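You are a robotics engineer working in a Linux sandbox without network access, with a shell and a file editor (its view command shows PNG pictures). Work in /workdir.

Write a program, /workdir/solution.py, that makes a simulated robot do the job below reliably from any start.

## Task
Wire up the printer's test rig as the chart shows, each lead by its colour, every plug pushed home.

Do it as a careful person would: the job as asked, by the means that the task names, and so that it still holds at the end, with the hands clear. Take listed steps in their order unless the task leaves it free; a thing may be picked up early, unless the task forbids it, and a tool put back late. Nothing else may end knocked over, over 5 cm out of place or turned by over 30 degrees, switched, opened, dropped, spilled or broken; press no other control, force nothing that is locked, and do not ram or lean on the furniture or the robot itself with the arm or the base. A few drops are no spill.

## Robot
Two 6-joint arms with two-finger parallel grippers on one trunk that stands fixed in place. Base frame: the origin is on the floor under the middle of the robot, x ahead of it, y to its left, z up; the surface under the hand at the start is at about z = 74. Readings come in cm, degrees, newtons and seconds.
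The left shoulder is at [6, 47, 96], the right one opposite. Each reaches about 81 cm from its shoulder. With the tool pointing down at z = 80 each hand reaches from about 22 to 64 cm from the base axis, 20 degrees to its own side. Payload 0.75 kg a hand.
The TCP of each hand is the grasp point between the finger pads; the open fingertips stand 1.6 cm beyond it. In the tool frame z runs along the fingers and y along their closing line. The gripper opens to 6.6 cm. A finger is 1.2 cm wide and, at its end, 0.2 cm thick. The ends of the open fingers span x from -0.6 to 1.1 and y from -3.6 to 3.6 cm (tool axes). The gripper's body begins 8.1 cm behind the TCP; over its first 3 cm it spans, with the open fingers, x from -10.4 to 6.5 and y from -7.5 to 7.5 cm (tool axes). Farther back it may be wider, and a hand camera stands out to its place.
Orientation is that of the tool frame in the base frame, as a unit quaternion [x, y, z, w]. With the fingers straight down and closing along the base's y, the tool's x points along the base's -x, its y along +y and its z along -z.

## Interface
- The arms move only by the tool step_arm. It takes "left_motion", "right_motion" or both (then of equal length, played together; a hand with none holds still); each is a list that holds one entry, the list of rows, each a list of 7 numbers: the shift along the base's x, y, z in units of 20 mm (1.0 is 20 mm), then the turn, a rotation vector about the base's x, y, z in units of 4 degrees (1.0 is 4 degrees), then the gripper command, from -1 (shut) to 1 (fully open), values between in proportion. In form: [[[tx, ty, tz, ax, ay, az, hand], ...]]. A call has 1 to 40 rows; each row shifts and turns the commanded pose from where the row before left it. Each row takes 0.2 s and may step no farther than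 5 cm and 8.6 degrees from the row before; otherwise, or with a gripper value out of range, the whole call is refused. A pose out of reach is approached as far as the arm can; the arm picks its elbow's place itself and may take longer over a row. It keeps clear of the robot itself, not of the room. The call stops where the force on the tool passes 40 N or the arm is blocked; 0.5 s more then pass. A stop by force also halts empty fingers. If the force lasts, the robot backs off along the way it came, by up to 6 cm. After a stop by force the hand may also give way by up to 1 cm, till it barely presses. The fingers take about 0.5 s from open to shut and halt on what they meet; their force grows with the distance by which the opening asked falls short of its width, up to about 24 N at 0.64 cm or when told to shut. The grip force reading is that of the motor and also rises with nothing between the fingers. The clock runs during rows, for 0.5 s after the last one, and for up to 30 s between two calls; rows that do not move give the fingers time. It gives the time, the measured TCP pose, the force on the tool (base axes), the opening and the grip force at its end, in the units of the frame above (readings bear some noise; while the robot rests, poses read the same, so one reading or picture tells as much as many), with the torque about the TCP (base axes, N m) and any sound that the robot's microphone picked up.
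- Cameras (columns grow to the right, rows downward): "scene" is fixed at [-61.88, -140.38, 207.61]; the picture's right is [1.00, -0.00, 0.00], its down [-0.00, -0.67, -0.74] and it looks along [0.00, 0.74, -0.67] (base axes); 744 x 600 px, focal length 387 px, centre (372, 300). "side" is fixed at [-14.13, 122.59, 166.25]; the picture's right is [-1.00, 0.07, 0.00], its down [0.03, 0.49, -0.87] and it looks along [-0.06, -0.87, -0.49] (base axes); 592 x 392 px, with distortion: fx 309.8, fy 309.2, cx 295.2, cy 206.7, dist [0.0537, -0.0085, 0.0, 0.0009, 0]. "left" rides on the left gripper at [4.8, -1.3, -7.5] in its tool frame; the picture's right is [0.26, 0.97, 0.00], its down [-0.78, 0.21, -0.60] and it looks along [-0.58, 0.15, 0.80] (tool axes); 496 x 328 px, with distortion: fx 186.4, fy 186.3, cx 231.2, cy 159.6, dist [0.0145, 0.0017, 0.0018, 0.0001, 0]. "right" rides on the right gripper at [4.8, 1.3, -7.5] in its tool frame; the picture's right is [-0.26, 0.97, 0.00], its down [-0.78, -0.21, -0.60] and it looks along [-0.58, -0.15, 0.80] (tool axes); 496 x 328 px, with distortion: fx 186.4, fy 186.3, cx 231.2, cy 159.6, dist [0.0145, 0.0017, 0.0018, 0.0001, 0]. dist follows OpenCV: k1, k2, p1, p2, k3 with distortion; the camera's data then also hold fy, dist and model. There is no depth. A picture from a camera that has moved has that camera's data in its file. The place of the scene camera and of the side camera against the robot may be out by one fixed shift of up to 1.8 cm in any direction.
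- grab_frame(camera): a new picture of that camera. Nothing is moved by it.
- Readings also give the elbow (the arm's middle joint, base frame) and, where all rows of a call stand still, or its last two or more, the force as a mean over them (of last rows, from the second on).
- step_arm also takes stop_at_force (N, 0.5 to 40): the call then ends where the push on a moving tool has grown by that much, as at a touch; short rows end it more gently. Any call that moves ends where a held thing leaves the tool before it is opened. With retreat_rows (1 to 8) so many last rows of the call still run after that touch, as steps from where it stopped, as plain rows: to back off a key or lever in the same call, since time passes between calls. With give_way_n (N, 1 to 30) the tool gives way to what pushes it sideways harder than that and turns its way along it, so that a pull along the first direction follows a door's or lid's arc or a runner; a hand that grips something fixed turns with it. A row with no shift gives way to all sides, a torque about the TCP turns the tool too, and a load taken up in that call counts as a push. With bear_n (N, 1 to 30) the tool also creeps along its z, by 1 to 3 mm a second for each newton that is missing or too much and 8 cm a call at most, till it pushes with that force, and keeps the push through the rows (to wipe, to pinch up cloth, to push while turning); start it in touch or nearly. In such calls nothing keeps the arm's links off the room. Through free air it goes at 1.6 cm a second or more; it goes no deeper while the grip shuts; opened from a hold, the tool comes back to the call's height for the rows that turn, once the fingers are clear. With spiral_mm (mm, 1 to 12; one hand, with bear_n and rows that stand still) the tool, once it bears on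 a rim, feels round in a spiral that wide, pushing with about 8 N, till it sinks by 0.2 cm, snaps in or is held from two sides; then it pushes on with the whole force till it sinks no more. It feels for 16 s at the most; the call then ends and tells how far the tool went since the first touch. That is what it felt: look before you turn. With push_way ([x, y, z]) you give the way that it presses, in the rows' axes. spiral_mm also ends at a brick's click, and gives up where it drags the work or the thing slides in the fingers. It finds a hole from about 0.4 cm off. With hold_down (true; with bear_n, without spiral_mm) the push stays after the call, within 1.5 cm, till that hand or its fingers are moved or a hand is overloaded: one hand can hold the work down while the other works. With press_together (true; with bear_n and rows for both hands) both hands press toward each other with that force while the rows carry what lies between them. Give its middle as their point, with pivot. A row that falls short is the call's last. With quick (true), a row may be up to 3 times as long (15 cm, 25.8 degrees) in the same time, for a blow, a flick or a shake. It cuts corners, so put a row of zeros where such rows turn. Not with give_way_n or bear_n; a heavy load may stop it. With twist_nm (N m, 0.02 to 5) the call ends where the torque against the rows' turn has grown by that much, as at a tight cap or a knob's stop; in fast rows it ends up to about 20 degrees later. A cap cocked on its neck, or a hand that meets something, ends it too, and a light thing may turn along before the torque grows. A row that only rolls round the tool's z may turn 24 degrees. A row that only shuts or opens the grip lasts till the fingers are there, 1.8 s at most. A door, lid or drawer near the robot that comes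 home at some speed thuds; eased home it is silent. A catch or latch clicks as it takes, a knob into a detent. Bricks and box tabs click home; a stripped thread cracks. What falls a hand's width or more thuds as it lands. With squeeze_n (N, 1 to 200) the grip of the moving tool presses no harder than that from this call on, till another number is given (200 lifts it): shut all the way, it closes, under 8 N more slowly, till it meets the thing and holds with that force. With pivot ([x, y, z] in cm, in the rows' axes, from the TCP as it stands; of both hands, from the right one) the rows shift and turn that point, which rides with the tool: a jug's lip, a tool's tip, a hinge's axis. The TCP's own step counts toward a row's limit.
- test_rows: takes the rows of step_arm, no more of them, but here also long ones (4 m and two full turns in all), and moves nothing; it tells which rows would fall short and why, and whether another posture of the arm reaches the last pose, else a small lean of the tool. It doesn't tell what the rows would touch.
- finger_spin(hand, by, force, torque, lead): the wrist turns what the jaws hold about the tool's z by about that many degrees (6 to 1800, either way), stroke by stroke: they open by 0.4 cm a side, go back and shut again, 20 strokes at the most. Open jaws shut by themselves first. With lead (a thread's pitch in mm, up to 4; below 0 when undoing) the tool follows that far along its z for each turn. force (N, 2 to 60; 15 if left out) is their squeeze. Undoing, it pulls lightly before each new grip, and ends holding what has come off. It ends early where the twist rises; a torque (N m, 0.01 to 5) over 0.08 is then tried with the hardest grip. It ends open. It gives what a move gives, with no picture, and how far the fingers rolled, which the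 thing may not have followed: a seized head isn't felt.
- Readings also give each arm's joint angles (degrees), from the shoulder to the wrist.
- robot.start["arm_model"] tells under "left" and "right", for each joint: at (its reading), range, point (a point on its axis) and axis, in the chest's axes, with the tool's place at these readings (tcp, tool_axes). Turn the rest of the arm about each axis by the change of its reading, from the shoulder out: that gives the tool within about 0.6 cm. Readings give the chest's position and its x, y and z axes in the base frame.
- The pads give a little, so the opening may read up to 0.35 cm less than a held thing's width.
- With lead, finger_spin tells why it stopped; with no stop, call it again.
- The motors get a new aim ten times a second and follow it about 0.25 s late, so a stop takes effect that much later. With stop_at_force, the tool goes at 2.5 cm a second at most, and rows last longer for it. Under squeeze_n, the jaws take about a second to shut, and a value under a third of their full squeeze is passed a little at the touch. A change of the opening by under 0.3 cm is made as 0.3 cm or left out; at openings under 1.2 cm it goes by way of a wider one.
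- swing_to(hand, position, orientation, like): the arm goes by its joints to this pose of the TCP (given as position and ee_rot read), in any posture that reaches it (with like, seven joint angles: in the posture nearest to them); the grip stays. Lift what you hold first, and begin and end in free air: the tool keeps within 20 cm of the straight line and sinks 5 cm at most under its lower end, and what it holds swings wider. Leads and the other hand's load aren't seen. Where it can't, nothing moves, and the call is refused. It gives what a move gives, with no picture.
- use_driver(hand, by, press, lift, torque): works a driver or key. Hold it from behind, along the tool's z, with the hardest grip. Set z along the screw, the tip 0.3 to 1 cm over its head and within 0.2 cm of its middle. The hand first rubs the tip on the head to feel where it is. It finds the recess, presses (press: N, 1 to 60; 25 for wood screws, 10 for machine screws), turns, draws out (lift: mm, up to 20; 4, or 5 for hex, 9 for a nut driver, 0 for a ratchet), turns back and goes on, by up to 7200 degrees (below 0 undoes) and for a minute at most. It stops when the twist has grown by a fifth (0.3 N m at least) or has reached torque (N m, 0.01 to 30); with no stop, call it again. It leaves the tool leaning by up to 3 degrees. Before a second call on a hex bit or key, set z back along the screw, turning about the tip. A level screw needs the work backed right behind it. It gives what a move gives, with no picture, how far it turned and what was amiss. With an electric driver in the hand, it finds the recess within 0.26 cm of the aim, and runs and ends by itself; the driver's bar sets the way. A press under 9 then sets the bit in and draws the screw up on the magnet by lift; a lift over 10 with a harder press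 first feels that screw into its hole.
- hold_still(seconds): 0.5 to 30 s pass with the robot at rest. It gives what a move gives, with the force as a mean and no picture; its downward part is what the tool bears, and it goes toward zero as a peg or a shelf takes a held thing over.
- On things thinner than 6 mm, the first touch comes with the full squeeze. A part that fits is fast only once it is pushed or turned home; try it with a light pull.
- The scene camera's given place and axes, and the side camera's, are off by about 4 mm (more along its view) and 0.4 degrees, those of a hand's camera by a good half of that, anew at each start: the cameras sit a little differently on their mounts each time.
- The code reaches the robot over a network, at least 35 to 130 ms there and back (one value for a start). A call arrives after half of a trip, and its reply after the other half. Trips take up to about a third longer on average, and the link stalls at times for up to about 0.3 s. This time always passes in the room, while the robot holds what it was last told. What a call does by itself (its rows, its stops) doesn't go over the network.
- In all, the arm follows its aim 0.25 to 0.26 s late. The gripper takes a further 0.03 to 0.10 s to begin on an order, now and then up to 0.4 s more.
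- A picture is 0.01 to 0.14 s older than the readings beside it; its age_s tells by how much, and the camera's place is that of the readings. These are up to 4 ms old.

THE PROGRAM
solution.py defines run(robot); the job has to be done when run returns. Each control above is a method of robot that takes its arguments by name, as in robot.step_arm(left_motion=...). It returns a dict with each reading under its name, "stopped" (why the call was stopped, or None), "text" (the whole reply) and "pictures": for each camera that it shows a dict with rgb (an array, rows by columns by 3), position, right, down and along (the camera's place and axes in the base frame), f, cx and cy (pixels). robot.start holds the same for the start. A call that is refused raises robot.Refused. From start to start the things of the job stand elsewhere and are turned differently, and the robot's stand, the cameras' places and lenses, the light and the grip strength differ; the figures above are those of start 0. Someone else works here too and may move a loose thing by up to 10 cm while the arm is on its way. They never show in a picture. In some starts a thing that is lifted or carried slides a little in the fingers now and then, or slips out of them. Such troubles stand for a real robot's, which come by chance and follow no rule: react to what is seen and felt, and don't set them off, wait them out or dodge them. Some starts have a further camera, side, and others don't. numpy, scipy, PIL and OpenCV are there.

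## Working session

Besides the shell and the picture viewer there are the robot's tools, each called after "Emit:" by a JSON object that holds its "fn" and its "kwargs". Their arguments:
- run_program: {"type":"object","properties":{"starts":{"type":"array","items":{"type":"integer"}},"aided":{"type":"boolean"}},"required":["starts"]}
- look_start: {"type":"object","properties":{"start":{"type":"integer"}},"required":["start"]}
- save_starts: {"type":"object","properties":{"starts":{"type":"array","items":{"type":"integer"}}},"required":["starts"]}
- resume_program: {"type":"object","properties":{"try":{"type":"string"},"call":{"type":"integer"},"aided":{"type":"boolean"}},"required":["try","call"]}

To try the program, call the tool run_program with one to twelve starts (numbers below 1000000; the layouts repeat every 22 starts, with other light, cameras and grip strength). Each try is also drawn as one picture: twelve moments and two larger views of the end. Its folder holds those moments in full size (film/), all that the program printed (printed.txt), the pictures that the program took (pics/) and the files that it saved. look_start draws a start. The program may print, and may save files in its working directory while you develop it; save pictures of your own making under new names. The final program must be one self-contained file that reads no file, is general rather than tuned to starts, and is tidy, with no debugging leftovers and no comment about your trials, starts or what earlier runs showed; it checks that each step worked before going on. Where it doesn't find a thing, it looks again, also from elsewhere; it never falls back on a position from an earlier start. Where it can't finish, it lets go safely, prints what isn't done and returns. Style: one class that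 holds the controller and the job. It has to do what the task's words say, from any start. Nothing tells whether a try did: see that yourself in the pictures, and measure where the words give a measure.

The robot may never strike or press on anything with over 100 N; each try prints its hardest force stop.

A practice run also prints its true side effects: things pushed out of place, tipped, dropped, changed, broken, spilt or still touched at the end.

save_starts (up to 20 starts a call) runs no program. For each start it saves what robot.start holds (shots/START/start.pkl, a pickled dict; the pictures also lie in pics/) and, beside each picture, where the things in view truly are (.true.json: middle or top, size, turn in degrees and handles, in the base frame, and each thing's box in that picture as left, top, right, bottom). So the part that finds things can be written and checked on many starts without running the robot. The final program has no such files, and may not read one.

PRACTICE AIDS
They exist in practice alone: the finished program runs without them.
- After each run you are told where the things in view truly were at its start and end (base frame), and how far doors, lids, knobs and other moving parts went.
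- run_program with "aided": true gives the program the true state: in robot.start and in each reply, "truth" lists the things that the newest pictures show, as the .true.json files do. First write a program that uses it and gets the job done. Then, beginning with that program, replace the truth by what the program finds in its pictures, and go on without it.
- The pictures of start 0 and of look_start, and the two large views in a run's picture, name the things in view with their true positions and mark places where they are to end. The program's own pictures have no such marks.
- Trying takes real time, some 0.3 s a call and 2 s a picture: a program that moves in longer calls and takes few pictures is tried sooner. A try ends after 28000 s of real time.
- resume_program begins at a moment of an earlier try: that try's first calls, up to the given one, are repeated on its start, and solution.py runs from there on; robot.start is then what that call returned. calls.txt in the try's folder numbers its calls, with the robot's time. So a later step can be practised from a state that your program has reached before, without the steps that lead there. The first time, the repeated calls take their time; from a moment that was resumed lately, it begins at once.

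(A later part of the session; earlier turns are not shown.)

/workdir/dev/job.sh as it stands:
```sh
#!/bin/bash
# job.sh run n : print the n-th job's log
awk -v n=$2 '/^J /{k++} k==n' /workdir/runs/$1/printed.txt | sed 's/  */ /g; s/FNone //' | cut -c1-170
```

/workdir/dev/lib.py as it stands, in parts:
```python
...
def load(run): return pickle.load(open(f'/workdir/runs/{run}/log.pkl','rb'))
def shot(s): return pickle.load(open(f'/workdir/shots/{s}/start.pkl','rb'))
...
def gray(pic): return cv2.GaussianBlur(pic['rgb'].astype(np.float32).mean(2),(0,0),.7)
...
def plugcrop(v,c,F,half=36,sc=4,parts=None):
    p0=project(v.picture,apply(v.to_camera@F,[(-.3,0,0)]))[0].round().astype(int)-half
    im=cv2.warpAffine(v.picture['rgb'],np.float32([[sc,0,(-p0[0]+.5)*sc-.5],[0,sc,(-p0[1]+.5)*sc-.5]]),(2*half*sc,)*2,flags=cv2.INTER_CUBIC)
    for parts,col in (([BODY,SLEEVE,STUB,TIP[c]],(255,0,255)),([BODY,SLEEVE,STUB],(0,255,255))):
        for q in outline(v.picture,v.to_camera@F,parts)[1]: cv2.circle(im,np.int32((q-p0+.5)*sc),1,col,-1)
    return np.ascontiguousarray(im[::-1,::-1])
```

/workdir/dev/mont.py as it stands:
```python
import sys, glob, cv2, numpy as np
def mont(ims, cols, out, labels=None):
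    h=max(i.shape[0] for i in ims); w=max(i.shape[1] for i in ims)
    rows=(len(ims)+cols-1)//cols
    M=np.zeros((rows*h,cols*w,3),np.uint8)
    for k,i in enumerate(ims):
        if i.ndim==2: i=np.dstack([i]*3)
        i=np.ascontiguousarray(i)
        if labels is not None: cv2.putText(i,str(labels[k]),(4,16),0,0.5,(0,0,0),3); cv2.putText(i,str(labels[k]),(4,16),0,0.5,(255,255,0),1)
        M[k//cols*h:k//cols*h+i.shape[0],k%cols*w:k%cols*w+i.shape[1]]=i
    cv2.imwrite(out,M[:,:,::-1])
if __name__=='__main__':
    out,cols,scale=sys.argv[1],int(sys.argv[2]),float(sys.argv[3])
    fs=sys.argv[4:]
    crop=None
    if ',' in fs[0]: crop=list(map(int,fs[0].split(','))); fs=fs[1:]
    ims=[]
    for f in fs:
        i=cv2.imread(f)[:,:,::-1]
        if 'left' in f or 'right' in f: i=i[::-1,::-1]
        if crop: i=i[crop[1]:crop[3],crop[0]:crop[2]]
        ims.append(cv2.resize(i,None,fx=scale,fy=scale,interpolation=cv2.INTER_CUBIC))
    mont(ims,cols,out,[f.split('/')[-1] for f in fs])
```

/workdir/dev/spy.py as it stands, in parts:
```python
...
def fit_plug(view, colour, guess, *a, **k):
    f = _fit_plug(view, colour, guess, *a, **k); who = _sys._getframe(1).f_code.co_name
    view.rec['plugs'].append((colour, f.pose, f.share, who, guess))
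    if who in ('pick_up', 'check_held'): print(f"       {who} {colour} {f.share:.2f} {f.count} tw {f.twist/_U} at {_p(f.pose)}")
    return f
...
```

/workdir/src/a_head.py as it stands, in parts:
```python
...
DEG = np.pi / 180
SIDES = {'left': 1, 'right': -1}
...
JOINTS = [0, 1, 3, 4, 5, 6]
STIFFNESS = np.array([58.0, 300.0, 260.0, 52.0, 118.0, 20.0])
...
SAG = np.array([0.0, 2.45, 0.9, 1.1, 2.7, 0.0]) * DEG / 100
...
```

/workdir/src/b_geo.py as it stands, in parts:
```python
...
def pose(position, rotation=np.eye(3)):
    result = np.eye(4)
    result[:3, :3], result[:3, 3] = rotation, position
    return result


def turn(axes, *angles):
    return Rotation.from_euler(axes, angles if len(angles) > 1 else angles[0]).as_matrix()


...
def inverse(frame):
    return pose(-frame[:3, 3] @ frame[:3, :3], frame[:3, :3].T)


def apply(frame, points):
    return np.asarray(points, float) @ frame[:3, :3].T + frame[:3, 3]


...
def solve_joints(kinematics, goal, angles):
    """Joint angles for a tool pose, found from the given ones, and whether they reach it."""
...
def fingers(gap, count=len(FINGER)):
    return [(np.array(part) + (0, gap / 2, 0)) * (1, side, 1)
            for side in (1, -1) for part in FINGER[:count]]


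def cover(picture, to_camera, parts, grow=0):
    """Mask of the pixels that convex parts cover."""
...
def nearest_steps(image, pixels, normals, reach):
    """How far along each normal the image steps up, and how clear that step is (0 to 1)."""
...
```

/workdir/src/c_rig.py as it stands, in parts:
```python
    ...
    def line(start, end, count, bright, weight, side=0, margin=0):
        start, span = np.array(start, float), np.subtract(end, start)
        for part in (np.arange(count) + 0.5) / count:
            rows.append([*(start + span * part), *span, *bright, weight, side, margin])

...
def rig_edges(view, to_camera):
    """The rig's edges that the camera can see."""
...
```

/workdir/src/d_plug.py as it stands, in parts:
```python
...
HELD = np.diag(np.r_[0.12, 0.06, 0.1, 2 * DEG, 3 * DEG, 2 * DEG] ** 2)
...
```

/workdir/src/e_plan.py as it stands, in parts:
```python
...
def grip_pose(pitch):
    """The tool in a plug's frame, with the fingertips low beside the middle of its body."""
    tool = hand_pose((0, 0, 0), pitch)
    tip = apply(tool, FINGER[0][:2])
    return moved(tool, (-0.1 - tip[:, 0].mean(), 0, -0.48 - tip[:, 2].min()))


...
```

```bash
cd /workdir; cat > dev/sum.sh <<'E'
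#!/bin/bash
for r in "$@"; do echo "== $r"; grep -E "^(J|L|Setb|END|Not|Trace|[A-Za-z]*Error)|^S \[|!!.*stopped" /workdir/runs/$r/printed.txt | sed -E 's/^S (\[[0-9]+\]) call ([0-9]+).*/\1c\2/; s/  */ /g; s/ypr.*//; s/Setback: (the )?/ ✗ /; s/; the commanded.*//; s/lay down//; s/([0-9]\.[0-9])[0-9]/\1/g' | awk '/^\[/{printf "\n%d ", ++k} {printf "%s ", $0} END{print ""}' | cut -c1-230; done
E
chmod +x dev/sum.sh; dev/sum.sh 013_start{0,2,3,7}; cd dev; python3 - <<'E'
from lib import *
M=pickle.load(open('../runs/013_start2/moves.pkl','rb'))
for m in [m for m in M if m['h']=='right'][14:62]:
    tau=m['J'].T@np.r_[m['W'][:3]/100,m['W'][3:]]
    print(m['who'][:7].ljust(7),m['force'] and m['force'][0],'lag',(m['c']-m['q']-SAG*m['J'][2])/DEG,'res',(m['c']-m['q']-SAG*m['J'][2]+tau/STIFFNESS)[:5]/DEG)
E
```

```text
== 013_start0

1 [9]c24 J green [-13.0 -15.1] -> E MOTOR cost 0.0 hind 0.0 L  [-13.0 -15.1 0.6 ]   ✗ green plug does not go into E MOTOR. 
2 [23]c83 J green [-12.5 -15.4] -> E MOTOR cost 1.0 hind 0.0 
3 [32]c111 J black [-4.6 8.1] -> POWER cost 1.2 hind 0.0 
4 [42]c148 J black [-5.1 14.2] -> 24 V SUPPLY cost 1.8 hind 0.0 
5 [51]c178 J yellow [-7.0 -4.5] -> FAN cost 3.1 hind 0.1 
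6 [60]c207 J yellow [-11.8 -4.9] -> FAN PORT cost 1.7 hind 0.0 
7 [69]c235 J green [ -1.6 -16.9] -> E cost 1.6 hind 0.2  !! ['stopped in row 3 (right hand): the force on the tool passed its limit at 47 N (the readings are from after the stop); the commande']  ✗ a move was stopped (stopped in r
8 [76]c248 J green [ -1.6 -16.9] -> E cost 2.3 hind 0.1  !! ['stopped in row 3 (right hand): the force on the tool passed its limit at 50 N (the readings are from after the stop); the commande']  ✗ a move was stopped (stopped in r
9 [83]c261 J green [ -1.6 -16.9] -> E cost 3.2 hind 0.1  !! ['stopped in row 3 (right hand): the force on the tool passed its limit at 51 N (the readings are from after the stop); the commande']  ✗ a move was stopped (stopped in r
10 [90]c274 J green [ -1.6 -16.9] -> E cost 4.1 hind 0.1  !! ['stopped in row 3 (right hand): the force on the tool passed its limit at 48 N (the readings are from after the stop); the commande']  ✗ a move was stopped (stopped in 
11 [97]c287 J green [ -1.6 -16.9] -> E cost 5.2 hind 0.1  !! ['stopped in row 3 (right hand): the force on the tool passed its limit at 46 N (the readings are from after the stop); the commande']  ✗ a move was stopped (stopped in 
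12 [104]c300 J blue [-2.8 28.6] -> X cost 4.5 hind 0.7 L  [-2.8 28.6 0.6 ]   ✗ blue plug does not sit right in the fingers. 
13 [113]c326 J red [ -5.5 -28.3] -> HEAT cost 6.0 hind 1.0  !! ['heard: snap', 'stopped in row 7 (right hand): the force on the tool passed its limit at 40 N (the readings are from after the stop); the commande'] 
14 [122]c354 J red [ -6.1 -28.2] -> HEATER cost -0.7 hind 0.0 
15 [131]c381 J green [ -2.0 -15.0] -> E cost 5.5 hind 0.0 L  [-7. -3.0 0.6 ]   !! ['stopped in row 1 (right hand): the force on the tool passed its limit at 40 N (the readings are from after the stop); the commande']  ✗ a move was
16 [139]c404 J blue [-3.2 28.9] -> X MOTOR cost 8.2 hind 0.7  ✗ blue plug has moved. END seated 7 failures {'green': 7, 'blue': 2} t 418.7 
== 013_start2

1 [9]c24 J black [-8.5 11.1] -> POWER cost 0.0 hind 0.0 
2 [18]c53 J green [-10.6 -14.1] -> E MOTOR cost 0.0 hind 0.0 
3 [27]c81 J blue [-6.6 26.0] -> X cost 0.1 hind 0.0 
4 [37]c115 J black [-5.9 16.9] -> 24 V SUPPLY cost 0.3 hind 0.0 
5 [46]c142 J blue [-4.9 31.8] -> X MOTOR cost -0.1 hind 0.1 
6 [56]c179 J green [-8.1 -7.1] -> E cost 1.5 hind 0.0 L  [-8.1 -7.1 0.6 ]   ✗ green plug does not go into E. 
7 [70]c238 J red [ -7.1 -21.8] -> HEAT cost 2.0 hind 0.0  !! ['heard: snap', 'stopped in row 6 (right hand): the arm was blocked 
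8 [79]c266 J red [ -9.4 -25.8] -> HEATER cost 1.8 hind 0.0 
9 [88]c294 J yellow [-9.4 -1.1] -> FAN cost 1.1 hind 0.1 
10 [97]c325 J yellow [-11.0 -1.8 ] -> FAN PORT cost 1.1 hind 0.0  !! ['heard: snap', 'stopped in row 7 (right hand): the arm was blocked 
11 [106]c353 J green [-6.2 -7.4] -> E cost 3.3 hind 0.5  ✗ green plug is not where it was seen. 
12 [113]c365 J green [-6.2 -7.4] -> E cost 4.3 hind 0.5  ✗ green plug is not where it was seen. 
13 [120]c377 J green [-6.2 -7.3] -> E cost 5.7 hind 0.5  ✗ green plug is not where it was seen. 
14 [127]c389 J green [-6.1 -7.3] -> E cost 6.0 hind 0.4  ✗ green plug is not where it was seen. 
15 [134]c401 J green [-6.1 -7.4] -> E cost 7.4 hind 0.5  ✗ green plug is not where it was seen. 
16 [141]c413 J green [-6.1 -7.4] -> E cost 8.8 hind 0.5  ✗ green plug is not where it was seen. END seated 9 failures {'green': 7} t 451.0 
== 013_start3

1 [9]c24 J green [-12.9 -5.5] -> E MOTOR cost 0.0 hind 0.0 
2 [18]c52 J green [-12.2 0.4] -> E cost -0.6 hind 0.0  !! ['heard: snap', 'stopped in row 6 (left hand): the arm was blocked 
3 [27]c80 J red [-12.7 -23.9] -> HEAT cost 0.0 hind 0.0 L  [-13. -10.4 0.6 ]  
4 [35]c101 J red [-10.3 -27.8] -> HEATER cost 0.0 hind 0.0 
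5 [44]c129 J red [-13.7 -8.0] -> HEAT cost -0.7 hind 0.0 L  [-9. -8.0 0.6 ]  
6 [52]c151 J red [-8.8 -7.8] -> HEAT cost -0.7 hind 0.0 L  [-15. -1.8 0.6 ]  
7 [60]c172 J yellow [-6.2 1.3] -> FAN cost 0.0 hind 0.0 L  [-7. -6.1 0.6 ]  
8 [68]c195 J yellow [-6.2 -5.9] -> FAN cost 0.0 hind 0.0 L  [-9. -8.9 0.6 ]  
9 [76]c217 J red [-14.5 -2.7] -> HEAT cost -0.5 hind 0.0 L  [-11. 0.2 0.6 ]  
10 [84]c239 J red [-9.0 -1.6 ] -> HEAT cost 0.1 hind 0.0  !! ['heard: snap', 'stopped in row 7 (left hand): the arm was blocked 
11 [95]c280 J black [-3.7 12.1] -> POWER cost 0.3 hind 0.0 
12 [104]c308 J yellow [-7.1 -8.4] -> FAN cost 0.9 hind 0.1 L  [-17. -2.4 0.6 ]  
13 [112]c330 J black [-3.1 17.0] -> 24 V SUPPLY cost 1.2 hind 0.0 
14 [121]c357 J yellow [-13.6 -0.9] -> FAN cost 0.2 hind 0.0  ✗ yellow plug is not where it was seen. 
15 [128]c369 J blue [-11.0 20.8] -> X cost 3.6 hind 0.3 
16 [137]c396 J blue [-9.3 26.4] -> X MOTOR cost 1.6 hind 0.0 END seated 8 failures {'yellow': 1} t 443.3 
== 013_start7

1 [9]c24 J green [-13.5 -14.5] -> E MOTOR cost 0.0 hind 0.0  !! ['heard: snap', 'stopped in row 7 (right hand): the arm was blocked 
2 [18]c55 J red [ -4.5 -25.1] -> HEAT cost 0.6 hind 0.0 L  [ -9. -14.6 0.6 ]  
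3 [26]c76 J red [ -3.6 -29.6] -> HEATER cost 0.0 hind 0.0 
4 [35]c107 J black [-5.4 10.6 ] -> 24 V SUPPLY cost 0.7 hind 0.0 
5 [44]c136 J red [ -7.5 -13.8] -> HEAT cost 1.1 hind 0.0 L  [-11. -10.8 0.6 ]  
6 [52]c157 J yellow [-7.1 -3.3] -> FAN cost 0.3 hind 0.0 L  [ -7. -10.8 0.6 ]  
7 [60]c180 J red [-10.9 -10.1] -> HEAT cost -0.1 hind 0.0 L  [ -9. -14.6 0.6 ]  
8 [68]c201 J green [-13.2 -5.6] -> E cost 1.1 hind 0.0 L  [-13.2 -5.6 0.5]   ✗ green plug does not go into E. 
9 [82]c260 J green [-13.1 -5.5 ] -> E cost 0.3 hind 0.0  !! ['stopped in row 3 (left hand): the arm was blocked  !! ['heard: snap', 'stopped in row 12 (left hand): the arm was blocked 
10 [91]c292 J yellow [-6.7 -7.3 ] -> FAN cost 0.1 hind 0.0 L  [-11. -8.8 0.6]  
11 [99]c313 J yellow [-10.5 -8.7] -> FAN cost 0.1 hind 0.0 L  [-15. -8.7 0.6 ]  
12 [107]c334 J yellow [-14.5 -8.6] -> FAN cost 0.0 hind 0.0 L  [-9. -8.6 0.6 ]  
13 [115]c356 J yellow [-9.3 -7.7] -> FAN cost 0.1 hind 0.0 L  [-15. -9.2 0.6 ]  
14 [123]c378 J yellow [-14.3 -8.8] -> FAN cost 0.1 hind 0.0 L  [-9. -8.8 0.6 ]   !! ['stopped in row 7 (left hand): the held thing left the tool  ✗ a move was stopped (stopped in row 7 (left hand): the held thing left the tool 
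15 [131]c397 J red [ -3.1 -10.5] -> HEAT cost 0.3 hind 0.0 L  [-9. -9.0 0.6 ]  
16 [139]c421 J red [-8.7 -9.0] -> HEAT cost 0.3 hind 0.0 L  [ -7. -12.0 0.6 ]  END seated 4 failures {'green': 1, 'yellow': 1} t 460.4 
settle  None lag [-0.6   0.32  0.76 -0.08 -0.56 -0.24] res [-0.42  0.02  0.61 -0.22 -0.51]
settle  None lag [-0.51  0.52  0.73  0.01 -0.57 -0.05] res [-0.41  0.25  0.54 -0.15 -0.58]
settle  None lag [-0.07  0.32  0.79  0.07 -0.61  0.13] res [-0.24 -0.05  0.51 -0.33 -0.65]
gap     None lag [-0.06  0.34  0.75  0.1  -0.23  0.14] res [-0.42 -0.27  0.16 -0.62 -0.46]
carry   None lag [-0.27  0.41  0.44 -0.53 -0.33  0.51] res [-0.35  0.16  0.5  -0.58 -0.05]
plug_in None lag [-0.47  0.57 -0.36 -0.18  0.04 -0.22] res [-0.85  0.68  0.22  0.23  0.78]
plug_in None lag [-0.56  0.51 -0.4   0.31 -0.04 -0.84] res [-0.6   0.6   0.19  0.71  0.68]
plug_in None lag [-0.67  0.58 -0.54  0.48 -0.07 -1.28] res [-0.79  0.61  0.06  0.92  0.72]
plug_in None lag [-0.6   0.55 -0.43  0.25 -0.18 -0.61] res [-1.37  0.7   0.25  0.59  0.67]
plug_in 2.0 lag [-1.47  0.65 -0.81 -0.36 -0.22 -0.41] res [-0.43  0.76  0.11  0.55  0.94]
plug_in 10 lag [-4.31  0.31 -0.98 -1.35 -0.37 -0.6 ] res [1.23 0.39 0.09 0.84 0.76]
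plug_in 1.0 lag [-1.    0.41 -0.11 -0.3  -0.77 -0.7 ] res [-0.09  0.22  0.46  0.3   0.17]
gap     None lag [-0.47  0.36 -0.08 -0.04 -0.12 -0.72] res [-0.35  0.41  0.47  0.54  0.65]
let_go  None lag [ 0.17 -1.35  1.19  0.33 -0.45 -0.55] res [ 0.4  -1.32  0.6  -0.01 -1.4 ]
survey  None lag [-0.59 -0.49  0.23  0.24  0.45 -0.91] res [-0.07 -0.54 -0.29  0.4  -0.25]
survey  None lag [ 0.34  0.35 -0.42 -0.34  0.07  0.43] res [-0.62  0.39  0.05 -0.69  0.7 ]
survey  None lag [ 0.19  0.53 -0.53  0.09  0.12  0.25] res [-0.6   0.68  0.21 -0.07  1.25]
pick_up None lag [-0.24 -1.24  0.62  0.31  0.12 -0.59] res [ 0.16 -1.23  0.16  0.44 -0.5 ]
survey  None lag [ 0.05  0.31 -0.89  0.18  0.46 -0.24] res [ 0.    0.38 -0.42  0.15  0.99]
survey  None lag [ 0.18  0.07 -0.21  0.1   0.03 -0.11] res [-0.48  0.24  0.4  -0.03  0.73]
survey  None lag [-0.18  0.59 -0.78  0.44  0.1  -0.16] res [-0.62  0.75 -0.11  0.25  1.08]
pick_up None lag [-0.27 -0.67 -0.16 -0.02  0.56 -0.32] res [-0.07 -0.63 -0.6   0.01 -0.04]
survey  None lag [-0.28  0.25 -1.28  0.17  1.12 -0.64] res [-0.94  0.33 -0.81 -0.1   1.65]
survey  None lag [-0.11  0.41 -0.55 -0.02  0.06  0.25] res [-0.49  0.54  0.05 -0.18  0.78]
survey  None lag [ 0.13  0.72 -0.86  0.06  0.15  0.25] res [-0.42  0.8  -0.19 -0.13  1.21]
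pick_up None lag [-0.64 -1.28  0.32  0.39  0.77 -1.25] res [-0.35 -1.33 -0.23  0.68  0.1 ]
survey  None lag [ 0.13 -0.26 -0.45  0.02  0.63 -0.29] res [-0.28 -0.21 -0.01 -0.08  1.16]
survey  None lag [ 0.07  0.47 -0.79 -0.33  0.13  0.23] res [-0.36  0.61 -0.21 -0.46  0.81]
survey  None lag [ 0.33 -0.18  0.82 -0.08 -0.86  0.56] res [-0.48  0.02  1.57 -0.32  0.22]
pick_up None lag [-1.14 -1.16  0.74  0.2   0.2  -1.35] res [-0.8  -1.22  0.15  0.29 -0.51]
survey  None lag [-0.44 -0.29 -0.28  0.4   0.48 -0.71] res [-0.62 -0.17  0.23  0.2   1.  ]
survey  None lag [-0.09 -0.31  0.01  0.12  0.03 -0.4 ] res [-0.44 -0.19  0.51  0.04  0.65]
survey  None lag [ 0.14  0.03 -0.12 -0.   -0.31  0.18] res [0.04 0.23 0.57 0.09 0.68]
pick_up None lag [-0.33  0.58  0.46 -0.45 -0.22  0.46] res [ 0.36  0.31  0.22 -0.62 -0.29]
pick_up None lag [-0.45  0.46 -0.27 -0.26 -0.09  0.21] res [-0.89  0.43  0.09  0.    0.48]
settle  None lag [-0.55  0.42 -0.12 -0.42 -0.45  0.12] res [-1.28  0.44  0.33 -0.14  0.24]
settle  None lag [-0.49  0.35  0.08 -0.39 -0.13  0.39] res [-0.65  0.07  0.17 -0.41  0.28]
gap     None lag [-0.5   0.27  0.24 -0.45 -0.35  0.35] res [-0.39  0.05  0.37 -0.38 -0.01]
carry   None lag [ 0.08  0.28  0.47 -0.52 -0.88  0.36] res [-1.51  0.41  1.12 -0.35  0.29]
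plug_in None lag [-0.56  0.35  0.27 -0.02 -0.72 -0.31] res [-0.85  0.42  0.73  0.34  0.15]
plug_in None lag [-0.47  0.73 -0.52  0.29 -0.19 -0.67] res [-2.07  0.92  0.21  0.49  1.13]
plug_in None lag [-0.46  0.54 -0.13 -0.   -0.36 -0.49] res [-1.62  0.76  0.61  0.34  0.96]
plug_in None lag [-0.43  0.37  0.25 -0.17 -0.51 -0.35] res [-1.16  0.65  0.99  0.25  0.75]
plug_in 2.0 lag [-1.45  0.61 -0.3  -0.71 -0.33 -0.09] res [-0.53  0.81  0.35  0.08  0.83]
plug_in 10 lag [-5.47  0.64 -0.95 -1.65 -0.54 -0.31] res [-0.38  1.03  0.04  0.6   1.02]
plug_in 18 lag [-0.    1.54  0.3   0.09  0.09 -0.  ] res [ 1.7   1.06 -0.5  -0.25 -1.13]
plug_in 1.0 lag [-0.91  0.72 -0.58 -0.44  0.09 -0.55] res [ 2.05  1.15 -0.52  0.52 -0.44]
gap     None lag [-0.37  0.95 -0.56 -0.09  0.63 -0.36] res [ 1.7   1.06 -1.    0.24 -0.55]
```

```bash
cd /workdir/dev; cat > t_lag.py <<'E'
from lib import *
ims=[]
R=[]
for d in sorted(glob.glob('../runs/'+sys.argv[1])):
    M=pickle.load(open(d+'/moves.pkl','rb'))
    for h in SIDES:
        H=[m for m in M if m['h']==h]
        for a,m in zip(H,H[1:]):
            if m['force'] is None and m['who']!='gap' and a['force'] is None: R.append((m,a))
def plot(x,y,xr,yr,c):
    im=np.full((240,300,3),255,np.uint8); cv2.line(im,(0,120),(300,120),(200,200,200))
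    for t in (-1,1): cv2.line(im,(0,int(120-t/yr*120)),(300,int(120-t/yr*120)),(220,220,220))
    for a,b,k in zip(x,y,c): cv2.circle(im,(int((a-xr[0])/(xr[1]-xr[0])*300),int(120-b/yr*120)),1,k,-1)
    return im
for j in range(6):
    lag=np.array([(m['c']-m['q']-SAG*m['J'][2])[j] for m,a in R])/DEG; dq=np.array([(m['q']-a['q'])[j] for m,a in R])/DEG; Jz=np.array([m['J'][2,j] if j else np.linalg.norm(m['J'][:3,0]) for m,a in R]); t=[m['t'] for m,a in R]
    c=[(255,0,0) if x>.15 else (0,0,255) if x<-.15 else (0,160,0) for x in dq]; c2=[(255,0,0) if m['who']=='plug_in' else (0,0,255) if m['who']=='settle' else (130,130,130) for m,a in R]
    dc=np.array([(m['c']-a['c'])[j] for m,a in R])/DEG
    ims+=[plot(np.arcsinh(dq*3),lag,(-6,6),2,c2),plot(Jz,lag,(Jz.min()-.1,Jz.max()+.1),2,c),plot(t,lag,(0,460),2,c),plot(dc,dq,(-2.5,2.5),2,c2)]
mont(ims,4,'../v/a.png',[f'j{j} {n}' for j in range(6) for n in ('dq','Jz','t','dq/dc')])
E
python3 t_lag.py '013*'
```

```text
(no output)
```

View /workdir/v/a.png

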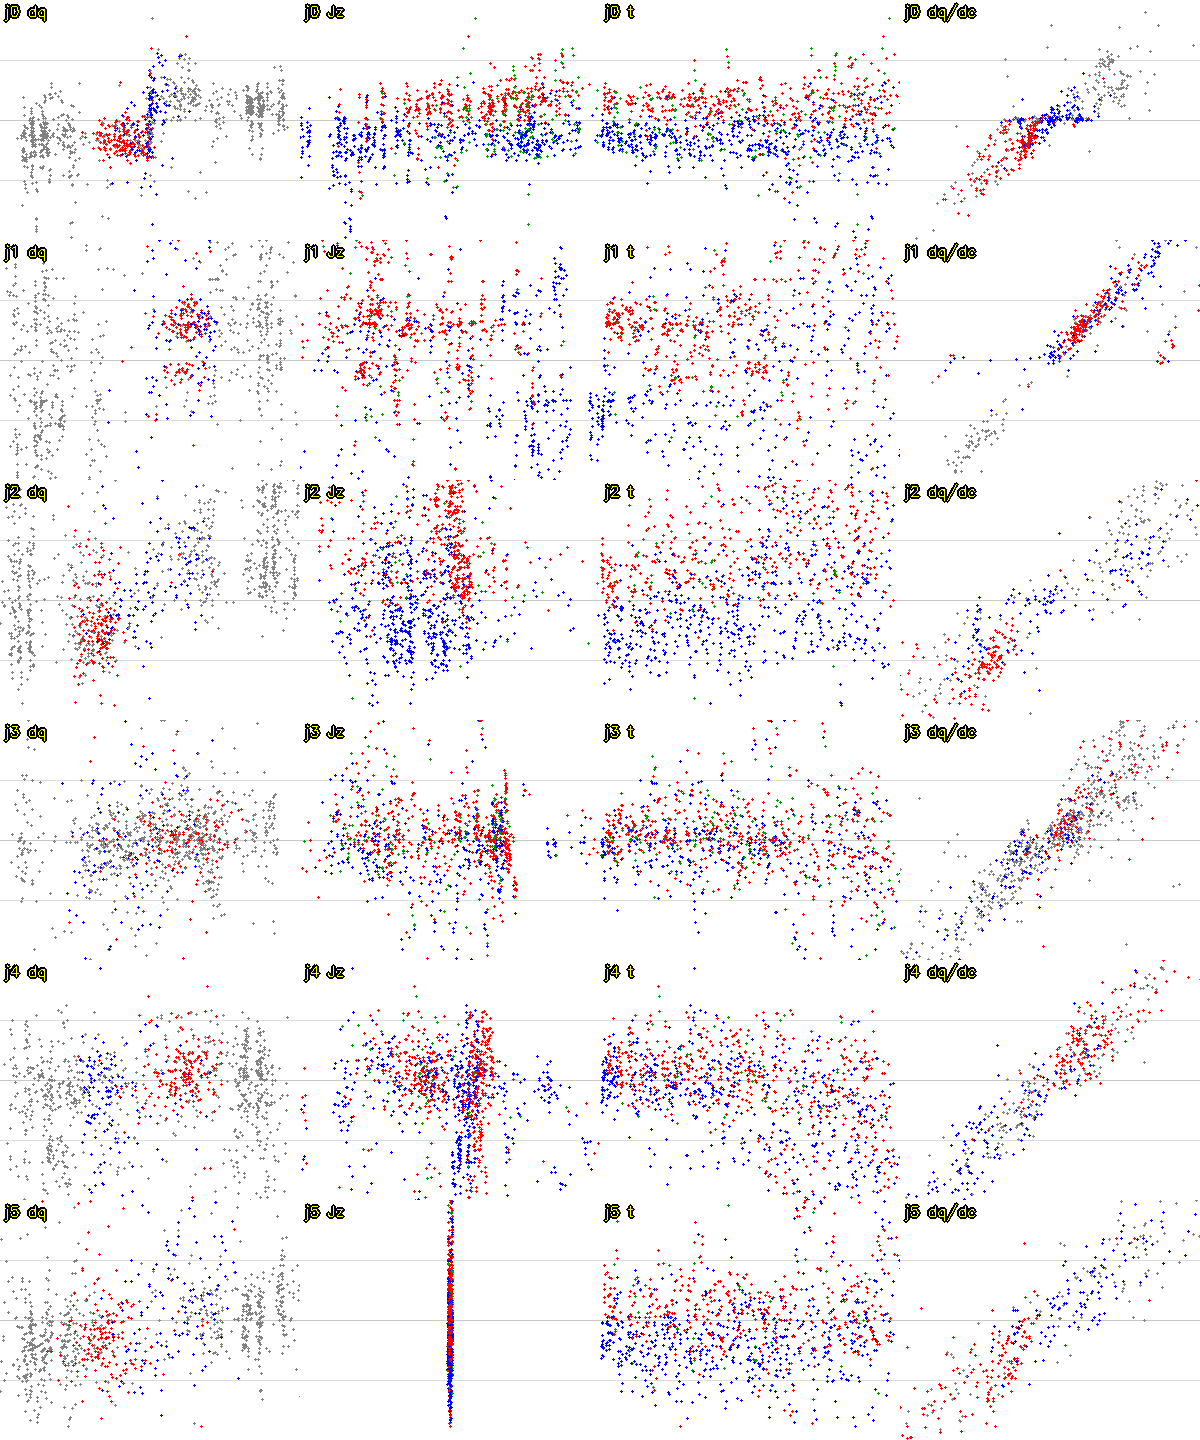

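```bash
cd /workdir/dev; cat > t_reach.py <<'E'
from lib import *
st=shot(0); m=st['arm_model']['left']; q0=np.radians(st['left_joint angles'])[JOINTS]
def ik(x,y,z,p,yaw=0):
    q,ok=solve_joints(partial(forward,m),pose((x,y,z+74-96),turn('Z',yaw*DEG))@grip_pose(p*DEG),q0); return q/DEG if ok else None
f=lambda q:'      -     ' if q is None else f"{q[1]:3.0f}/{q[4]*np.cos(q[3]*DEG):3.0f}/{q[4]*np.sin(q[3]*DEG):3.0f} "
print('socket x=53: shoulder/in-plane/out'); P=(15,25,30,35,40,45,50)
for y in (12,7,5,2,0,-2,-4): print(f'{y:4}',*[f(ik(51.9,y,3.4,p)) for p in P], ik(51.9,y,3.4,40))
for x in (49,44,39,34):
    print('bench',x)
    for y in (10,5,0,-5,-10): print(f'{y:4}',*[f(ik(x,y,.6,p)) for p in P],'| yaw-30',f(ik(x,y,.6,35,-30)),'+30',f(ik(x,y,.6,35,30)))
print([shot(s)['chest position'] for s in range(6)],[shot(s)['arm_model']['left']['point'][1] for s in range(3)])
E
python3 t_reach.py
```

```text
socket x=53: shoulder/in-plane/out
  12  49/ 52/-11   45/ 38/-18   44/ 31/-22   44/ 24/-25   43/ 18/-29   44/ 11/-32   44/  5/-36  [ 47.44  43.36  87.81 -58.38  33.74  93.29]
   7  57/ 60/-13   52/ 45/-20   51/ 38/-24   50/ 32/-28   49/ 25/-31   49/ 19/-35   50/ 12/-38  [ 51.22  49.32  75.35 -51.25  39.93  87.3 ]
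   5  61/ 65/-13   56/ 49/-21   54/ 42/-25   53/ 35/-28   52/ 28/-32   52/ 22/-36   52/ 15/-39  [ 52.58  52.14  69.5  -48.7   42.75  84.9 ]
   2  76/ 79/-16   62/ 56/-23   60/ 48/-26   58/ 41/-30   57/ 34/-34   57/ 27/-37   57/ 21/-41  [ 54.47  57.08  59.3  -45.09  47.55  81.08]
   0       -       69/ 62/-24   65/ 53/-28   62/ 45/-31   61/ 38/-35   60/ 31/-38   60/ 24/-42  [ 55.64  61.12  51.   -42.74  51.36  78.21]
  -2       -            -       74/ 62/-30   69/ 51/-33   66/ 43/-36   65/ 35/-40   65/ 28/-43  [ 56.74  66.32  40.39 -40.3   56.11  74.72]
  -4       -            -            -            -       75/ 51/-39   72/ 42/-42   70/ 34/-45  [ 57.79  75.37  21.99 -37.17  64.04  68.89]
bench 49
  10  51/ 48/-12   48/ 35/-19   47/ 28/-23   46/ 22/-27   47/ 16/-31   47/ 10/-35   48/  4/-39  | yaw-30  42/  8/ -8  +30  56/ 47/-40 
   5  58/ 57/-13   54/ 43/-21   53/ 36/-25   53/ 30/-29   53/ 24/-33   53/ 18/-37   54/ 12/-41  | yaw-30  47/ 15/-10  +30  66/ 57/-43 
   0  73/ 72/-15   64/ 53/-23   62/ 46/-27   61/ 39/-31   60/ 33/-35   60/ 27/-39   61/ 21/-43  | yaw-30  53/ 22/-12  +30       -     
  -5       -            -            -       80/ 58/-36   75/ 47/-39   73/ 39/-43   72/ 32/-46  | yaw-30  61/ 31/-15  +30       -     
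 -10       -            -            -            -            -            -            -      | yaw-30  78/ 49/-17  +30       -     
bench 44
  10  45/ 43/-12   43/ 31/-20   42/ 25/-25   42/ 20/-29   43/ 14/-33   44/  9/-37   45/  4/-41  | yaw-30  38/  4/-10  +30  51/ 44/-39 
   5  51/ 50/-13   49/ 38/-22   48/ 33/-26   48/ 27/-30   48/ 22/-35   49/ 16/-39   50/ 11/-43  | yaw-30  42/ 10/-13  +30  59/ 53/-42 
   0  61/ 60/-15   57/ 47/-24   56/ 41/-28   55/ 36/-32   56/ 30/-37   56/ 25/-41   57/ 20/-45  | yaw-30  48/ 17/-15  +30  74/ 66/-47 
  -5       -       70/ 61/-27   68/ 54/-31   66/ 47/-35   66/ 41/-39   66/ 35/-44   66/ 29/-48  | yaw-30  55/ 26/-17  +30       -     
 -10       -            -            -            -            -            -            -      | yaw-30  66/ 37/-19  +30       -     
bench 39
  10  40/ 38/-13   39/ 28/-22   39/ 23/-26   39/ 18/-31   40/ 14/-35   41/  9/-40   43/  5/-44  | yaw-30  34/  0/-13  +30  47/ 43/-39 
   5  46/ 46/-14   45/ 35/-23   44/ 31/-28   45/ 26/-32   45/ 21/-37   46/ 17/-41   48/ 12/-46  | yaw-30  39/  7/-16  +30  55/ 52/-41 
   0  54/ 54/-15   52/ 44/-25   51/ 39/-29   51/ 34/-34   52/ 29/-38   53/ 24/-43   54/ 20/-48  | yaw-30  44/ 14/-17  +30  65/ 62/-45 
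  -5  66/ 67/-17   62/ 54/-27   61/ 49/-31   61/ 43/-36   61/ 38/-41   61/ 33/-45   62/ 28/-50  | yaw-30  51/ 22/-19  +30       -     
 -10       -            -            -            -       78/ 54/-46   77/ 47/-50   77/ 41/-54  | yaw-30  60/ 32/-21  +30       -     
bench 34
  10  36/ 36/-14   35/ 27/-23   36/ 22/-28   36/ 18/-32   38/ 14/-37   39/ 11/-42   41/  7/-47  | yaw-30  32/ -2/-17  +30  44/ 44/-39 
   5  42/ 42/-14   41/ 34/-24   41/ 30/-29   42/ 26/-34   43/ 22/-39   44/ 18/-43   46/ 14/-48  | yaw-30  36/  5/-19  +30  51/ 52/-41 
   0  49/ 51/-15   48/ 42/-25   48/ 38/-30   49/ 33/-35   49/ 29/-40   50/ 25/-45   52/ 22/-50  | yaw-30  41/ 12/-20  +30  60/ 61/-44 
  -5  59/ 61/-17   57/ 51/-27   57/ 47/-32   57/ 42/-37   57/ 38/-42   58/ 34/-47   60/ 29/-52  | yaw-30  48/ 20/-22  +30       -     
 -10       -       74/ 67/-31   71/ 61/-36   70/ 55/-41   70/ 50/-45   71/ 44/-50   72/ 39/-55  | yaw-30  56/ 29/-23  +30       -     
[[0.0, -0.01, 95.99], [-0.01, 0.0, 95.99], [-0.0, 0.01, 96.01], [-0.02, 0.01, 96.01], [0.01, -0.01, 95.99], [-0.01, 0.0, 96.0]] [[6.0, 47.0, 0.0], [6.0, 47.0, 0.0], [6.0, 47.0, 0.0]]
```

```bash
cd /workdir/dev; cat > t_res.py <<'E'
from lib import *
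ims=[]
for r,k in eval(sys.argv[1]):
    l=load(r)[k]; pic=l['pic']; v=SimpleNamespace(picture=pic,hidden=cover(pic,inverse(l['camera']),fingers(l['gap']),4)); p,px,n,w=rig_edges(v,inverse(l['tool']@l['camera'])); f,c=nearest_steps(gray(pic),px,n,3)
    sc=3; im=cv2.resize(pic['rgb'],None,fx=sc,fy=sc,interpolation=cv2.INTER_CUBIC)
    for q,nn,ff,cc in zip(px,n,f,c):
        col=(0,255,0) if abs(ff)<.8 and cc>.25 else (255,0,0) if cc>.25 else (0,0,255); cv2.circle(im,np.int32((q+.5)*sc),2,col,-1); cv2.line(im,np.int32((q+.5)*sc),np.int32((q+.5+nn*ff*4)*sc),col)
    ims.append(im[::-1,::-1][330:830])
mont(ims,1,'../v/a.png')
E
python3 t_res.py "[('012_start2',52),('012_start2',97)]"; cd ..; for j in "013_start0 1" "013_start2 6" "013_start7 8"; do dev/job.sh $j | grep -E "check_held|F2|pick " | head -8; done
```

```text
 pick right pitch 25
 [12] check_held r fit 0.88 105 [-0.04 0.03 0.02 0.03 -0.06 -0.02]
 check_held green 0.83 43 tw [-0.28 0.08 -0.35 -1.87 -1.96 -3.08] at [ -3.98 -15.64 3.52] ypr [-3.2 -2.5 -1.2]
 plug_in F2.0 err [-0.4 0.05 -0.27] [-0.5 1. 0.4] f [-14.0, -6.9, 2.3] g 1.5 tip [ 0.02 0.05 -0.31]
 [13] check_held r fit 0.88 105 [ 0.01 -0.01 0.04 0.03 -0.01 -0.06]
 check_held green 0.91 51 tw [-0.05 -0.01 -0.06 -0.37 -2.94 0.12] at [ -3.77 -16.08 3.28] ypr [ 0.4 -2.9 -0.7]
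 plug_in F2.0 err [-0.44 0.03 -0.15] [-0.3 0.6 0.3] f [-16.2, -9.7, 4.3] g 1.5 tip [-0.01 0.03 -0.18]
 [14] check_held r fit 0.92 110 [-0.04 0.02 0.01 0. 0.03 0.06]
 pick left pitch 25
 [59] check_held l fit 0.69 78 [-0.01 0. 0.02 -0.04 -0.07 -0.03]
 check_held green 1.00 46 tw [ 0.02 0.01 0.02 0.5 -0.54 -0.1 ] at [-3.73 -1.77 3.4 ] ypr [-0.1 -0.8 0.7]
 plug_in F2.0 err [-0.31 -0.01 -0.05] [ 0.6 0.1 -0. ] f [-12.1, 11.3, 4.7] g 1.5 tip [ 0.13 -0. -0.06]
 [60] check_held l fit 0.71 75 [-0.03 0.03 -0.02 0.07 -0.07 0.04]
 check_held green 1.00 46 tw [-0. 0. -0. 0.38 0.13 0.2 ] at [-3.73 -1.53 3.12] ypr [ 0.2 -0. 0.9]
 plug_in F2.0 err [-0.35 0.07 -0.07] [-0. 0.2 -0.3] f [-11.5, 8.8, 5.5] g 1.5 tip [ 0.1 0.05 -0.08]
 [61] check_held l fit 0.70 77 [-0.02 -0.02 -0.01 -0.03 -0.04 -0.13]
 pick left pitch 25
 [71] check_held l fit 0.93 107 [ 0.02 0.01 -0.01 -0.12 -0. -0. ]
 check_held green 1.00 48 tw [-0.01 0.01 0.04 0.41 -3.18 0.66] at [-3.8 -1.75 3.63] ypr [ 0.9 -3.2 0.1]
 plug_in F2.0 err [-0.31 -0.03 -0.04] [0.2 0.5 0.1] f [-14.6, 9.5, 4.1] g 1.47 tip [ 0.12 -0.02 -0.06]
 [72] check_held l fit 0.91 95 [-0.02 -0.01 0. -0.04 0.01 -0.11]
 check_held green 0.98 46 tw [-0. 0. -0. -0.06 -1.37 -0.24] at [-3.64 -1.56 3.26] ypr [-0.6 -1.3 0.3]
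 plug_in F2.0 err [-0.41 -0.08 0.01] [ 0.3 0.7 -0. ] f [-16.4, 9.0, 4.1] g 1.47 tip [ 0.02 -0.07 -0.02]
 [73] check_held l fit 0.91 93 [-0.03 -0.02 0.01 0.02 0.01 0. ]
```

View /workdir/v/a.png

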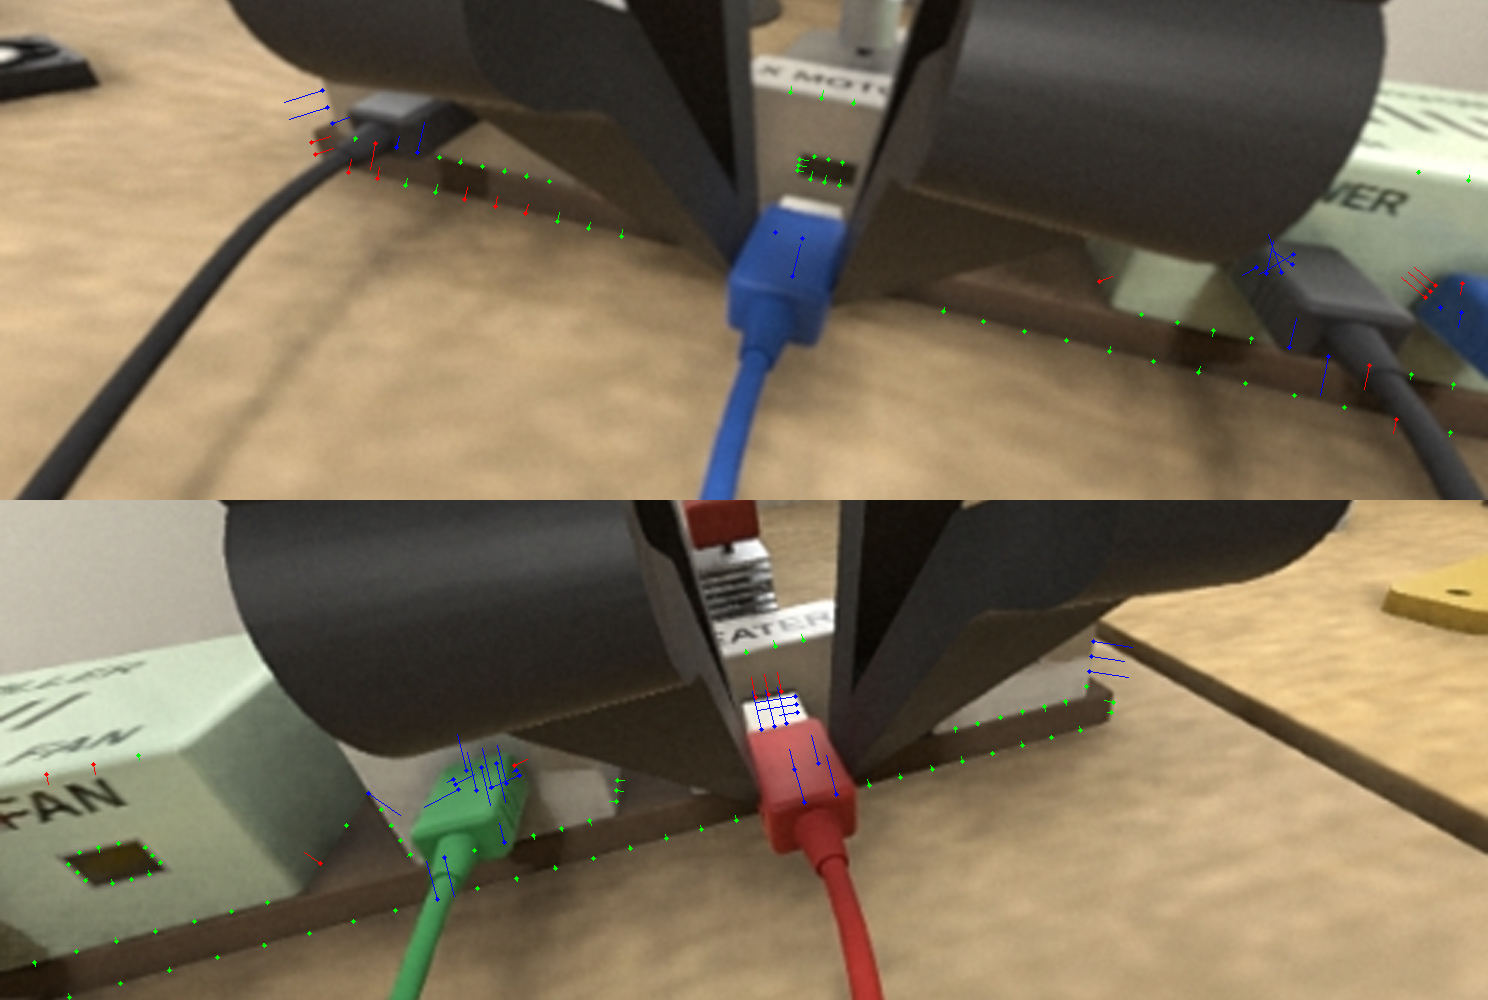

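```bash
cd /workdir/dev; cat >> lib.py <<'E'
def mkview(l,grow=4):
    pic=l['pic']; rgb=cv2.GaussianBlur(pic['rgb'].astype(np.float32),(0,0),.7)
    return SimpleNamespace(picture=pic,rgb=rgb,grey=rgb.mean(2),gap=l['gap'],hidden=cover(pic,inverse(l['camera']),fingers(l['gap']),grow),tool=l['tool'],camera=l['camera'],to_camera=inverse(l['tool']@l['camera']))
U=np.r_[1,1,1,DEG,DEG,DEG]
def runs(pat):
    import os
    return [os.path.basename(d) for d in sorted(glob.glob('/workdir/runs/'+pat))]
E
cat > t_held.py <<'E'
from lib import *
from collections import defaultdict
E=defaultdict(list); ims=[]; lab=[]
LOOSE=np.diag(np.r_[.5,.06,.4,2*DEG,12*DEG,2*DEG]**2)
for r in runs(sys.argv[1]):
    L=load(r)
    for k,l in enumerate(L):
        if l['tag']!='check_held' or L[k-1]['tag']=='check_held': continue
        c,F,sh,_,guess=l['plugs'][0]; v=mkview(l); parts=fingers(v.gap)
        if c!='black': parts=[p for p in parts if p[0,1]*l['camera'][1,3]>0]
        v.hidden=cover(v.picture,inverse(l['camera']),parts,2)
        a=fit_plug(v,c,guess,HELD,(6,5,4,3,2,2)); b=fit_plug(v,c,guess,LOOSE,(9,7,5,4,3,2,2)); tip=lambda F:apply(F,(2.2,0,0))
        row=np.r_[a.share,b.share,b.twist/U,tip(a.pose)-tip(guess),tip(b.pose)-tip(guess)]
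        if a.share>.3: E[c].append(row)
        if abs(row[6])>4 or np.abs(row[2:5]).max()>.3 or c=='black': print(r[9:],k,c,row); ims.append(plugcrop(v,c,b.pose,40,3)); lab.append(f'{r[9:]} {k}')
for c in E: print(c,len(E[c]),'\n',np.median(E[c],0),'\n',1.5*np.median(np.abs(E[c]-np.median(E[c],0)),0))
mont(ims[:18],6,'../v/a.png',lab)
E
python3 t_held.py '01[23]*'
```

```text
2 12 black [ 1.    1.    0.14  0.02 -0.    0.14 -4.41  0.82  0.07  0.05  0.16  0.14  0.06  0.17]
2 43 black [ 0.94  0.91  0.29 -0.01 -0.08 -0.69 -4.76 -0.58  0.09 -0.05  0.12  0.28 -0.03  0.1 ]
2 52 blue [ 1.    1.   -0.32 -0.01  0.06 -0.46  1.13  1.08 -0.19  0.05 -0.03 -0.33  0.03  0.02]
5 22 black [ 0.9   0.9   0.01  0.01  0.03  0.16 -0.88 -0.19  0.01 -0.    0.05  0.01 -0.    0.07]
5 137 black [ 1.    1.    0.32 -0.02 -0.19 -0.36 -2.64 -0.88  0.12 -0.07 -0.01  0.32 -0.05 -0.09]
0 12 green [  0.83   0.98  -0.15   0.04  -0.57  -0.15 -16.39  -1.69  -0.28  -0.04  -0.27  -0.24  -0.02   0.05]
0 35 black [ 0.91  1.    0.45  0.01 -0.38 -0.13 -3.39 -0.27  0.08 -0.05 -0.14  0.44  0.   -0.25]
0 45 black [ 0.97  0.94  0.2   0.01 -0.09 -0.06 -3.12 -0.24  0.06 -0.03  0.06  0.2  -0.    0.03]
0 107 blue [ 0.48  0.84 -0.18 -0.03 -0.17 -1.3  21.93  0.15 -0.07 -0.04 -0.04 -0.34 -0.04 -0.99]
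2 12 black [ 0.97  1.    0.08  0.03 -0.06  0.24 -2.75 -0.27  0.01  0.01  0.04  0.08  0.02  0.05]
2 40 black [ 0.91  0.94  0.2  -0.01 -0.14 -0.41 -3.67 -0.02  0.03 -0.03  0.03  0.19 -0.01  0.  ]
2 49 blue [ 1.    1.   -0.45  0.01  0.04 -0.88  0.12 -0.79 -0.3   0.01 -0.07 -0.45 -0.02  0.04]
2 91 yellow [ 1.    0.98  0.18  0.03  0.12  0.64 -5.95 -0.42  0.15  0.01  0.31  0.17  0.02  0.35]
3 87 red [ 0.98  1.   -0.1   0.02  0.19  0.2   4.49  2.02  0.03  0.12 -0.02 -0.1   0.1   0.02]
3 98 black [ 1.    1.    0.01  0.   -0.03  0.38 -2.2  -0.84 -0.01 -0.03  0.05  0.   -0.03  0.06]
3 115 black [ 0.94  0.94  0.1   0.01  0.05 -0.08 -1.01 -0.75  0.08 -0.02  0.08  0.1  -0.02  0.08]
7 38 black [ 0.84  0.88  0.14 -0.   -0.02 -0.19 -2.27 -0.75  0.07 -0.04  0.07  0.14 -0.03  0.06]
7 71 green [ 1.    0.98 -0.01  0.01  0.04  0.15 -4.21  0.48 -0.01  0.03  0.16 -0.02  0.03  0.2 ]
black 11 
 [ 0.94  0.94  0.14  0.01 -0.06 -0.08 -2.75 -0.27  0.07 -0.03  0.05  0.14 -0.01  0.06] 
 [0.05 0.09 0.09 0.01 0.09 0.36 0.95 0.47 0.04 0.03 0.04 0.09 0.02 0.04]
green 13 
 [ 1.    1.   -0.06  0.    0.03  0.12 -1.36 -0.31 -0.01 -0.01  0.05 -0.06 -0.01  0.06] 
 [0.   0.   0.08 0.01 0.02 0.4  1.07 1.1  0.04 0.04 0.06 0.08 0.03 0.05]
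blue 10 
 [ 1.    1.   -0.08  0.    0.06 -0.2   0.33  0.18 -0.02  0.02  0.01 -0.08  0.01  0.05] 
 [0.   0.   0.1  0.01 0.02 0.42 1.75 0.49 0.05 0.01 0.08 0.1  0.02 0.05]
red 13 
 [ 1.    1.   -0.05  0.01  0.03  0.05 -1.47  0.03 -0.01  0.    0.06 -0.05  0.01  0.08] 
 [0.   0.   0.04 0.02 0.02 0.35 0.4  0.7  0.04 0.03 0.04 0.04 0.03 0.04]
yellow 9 
 [ 1.    1.   -0.04  0.    0.07  0.06 -1.51 -0.1  -0.03 -0.    0.06 -0.04  0.    0.08] 
 [0.   0.   0.1  0.01 0.09 0.86 2.51 1.13 0.02 0.04 0.06 0.1  0.04 0.03]
```

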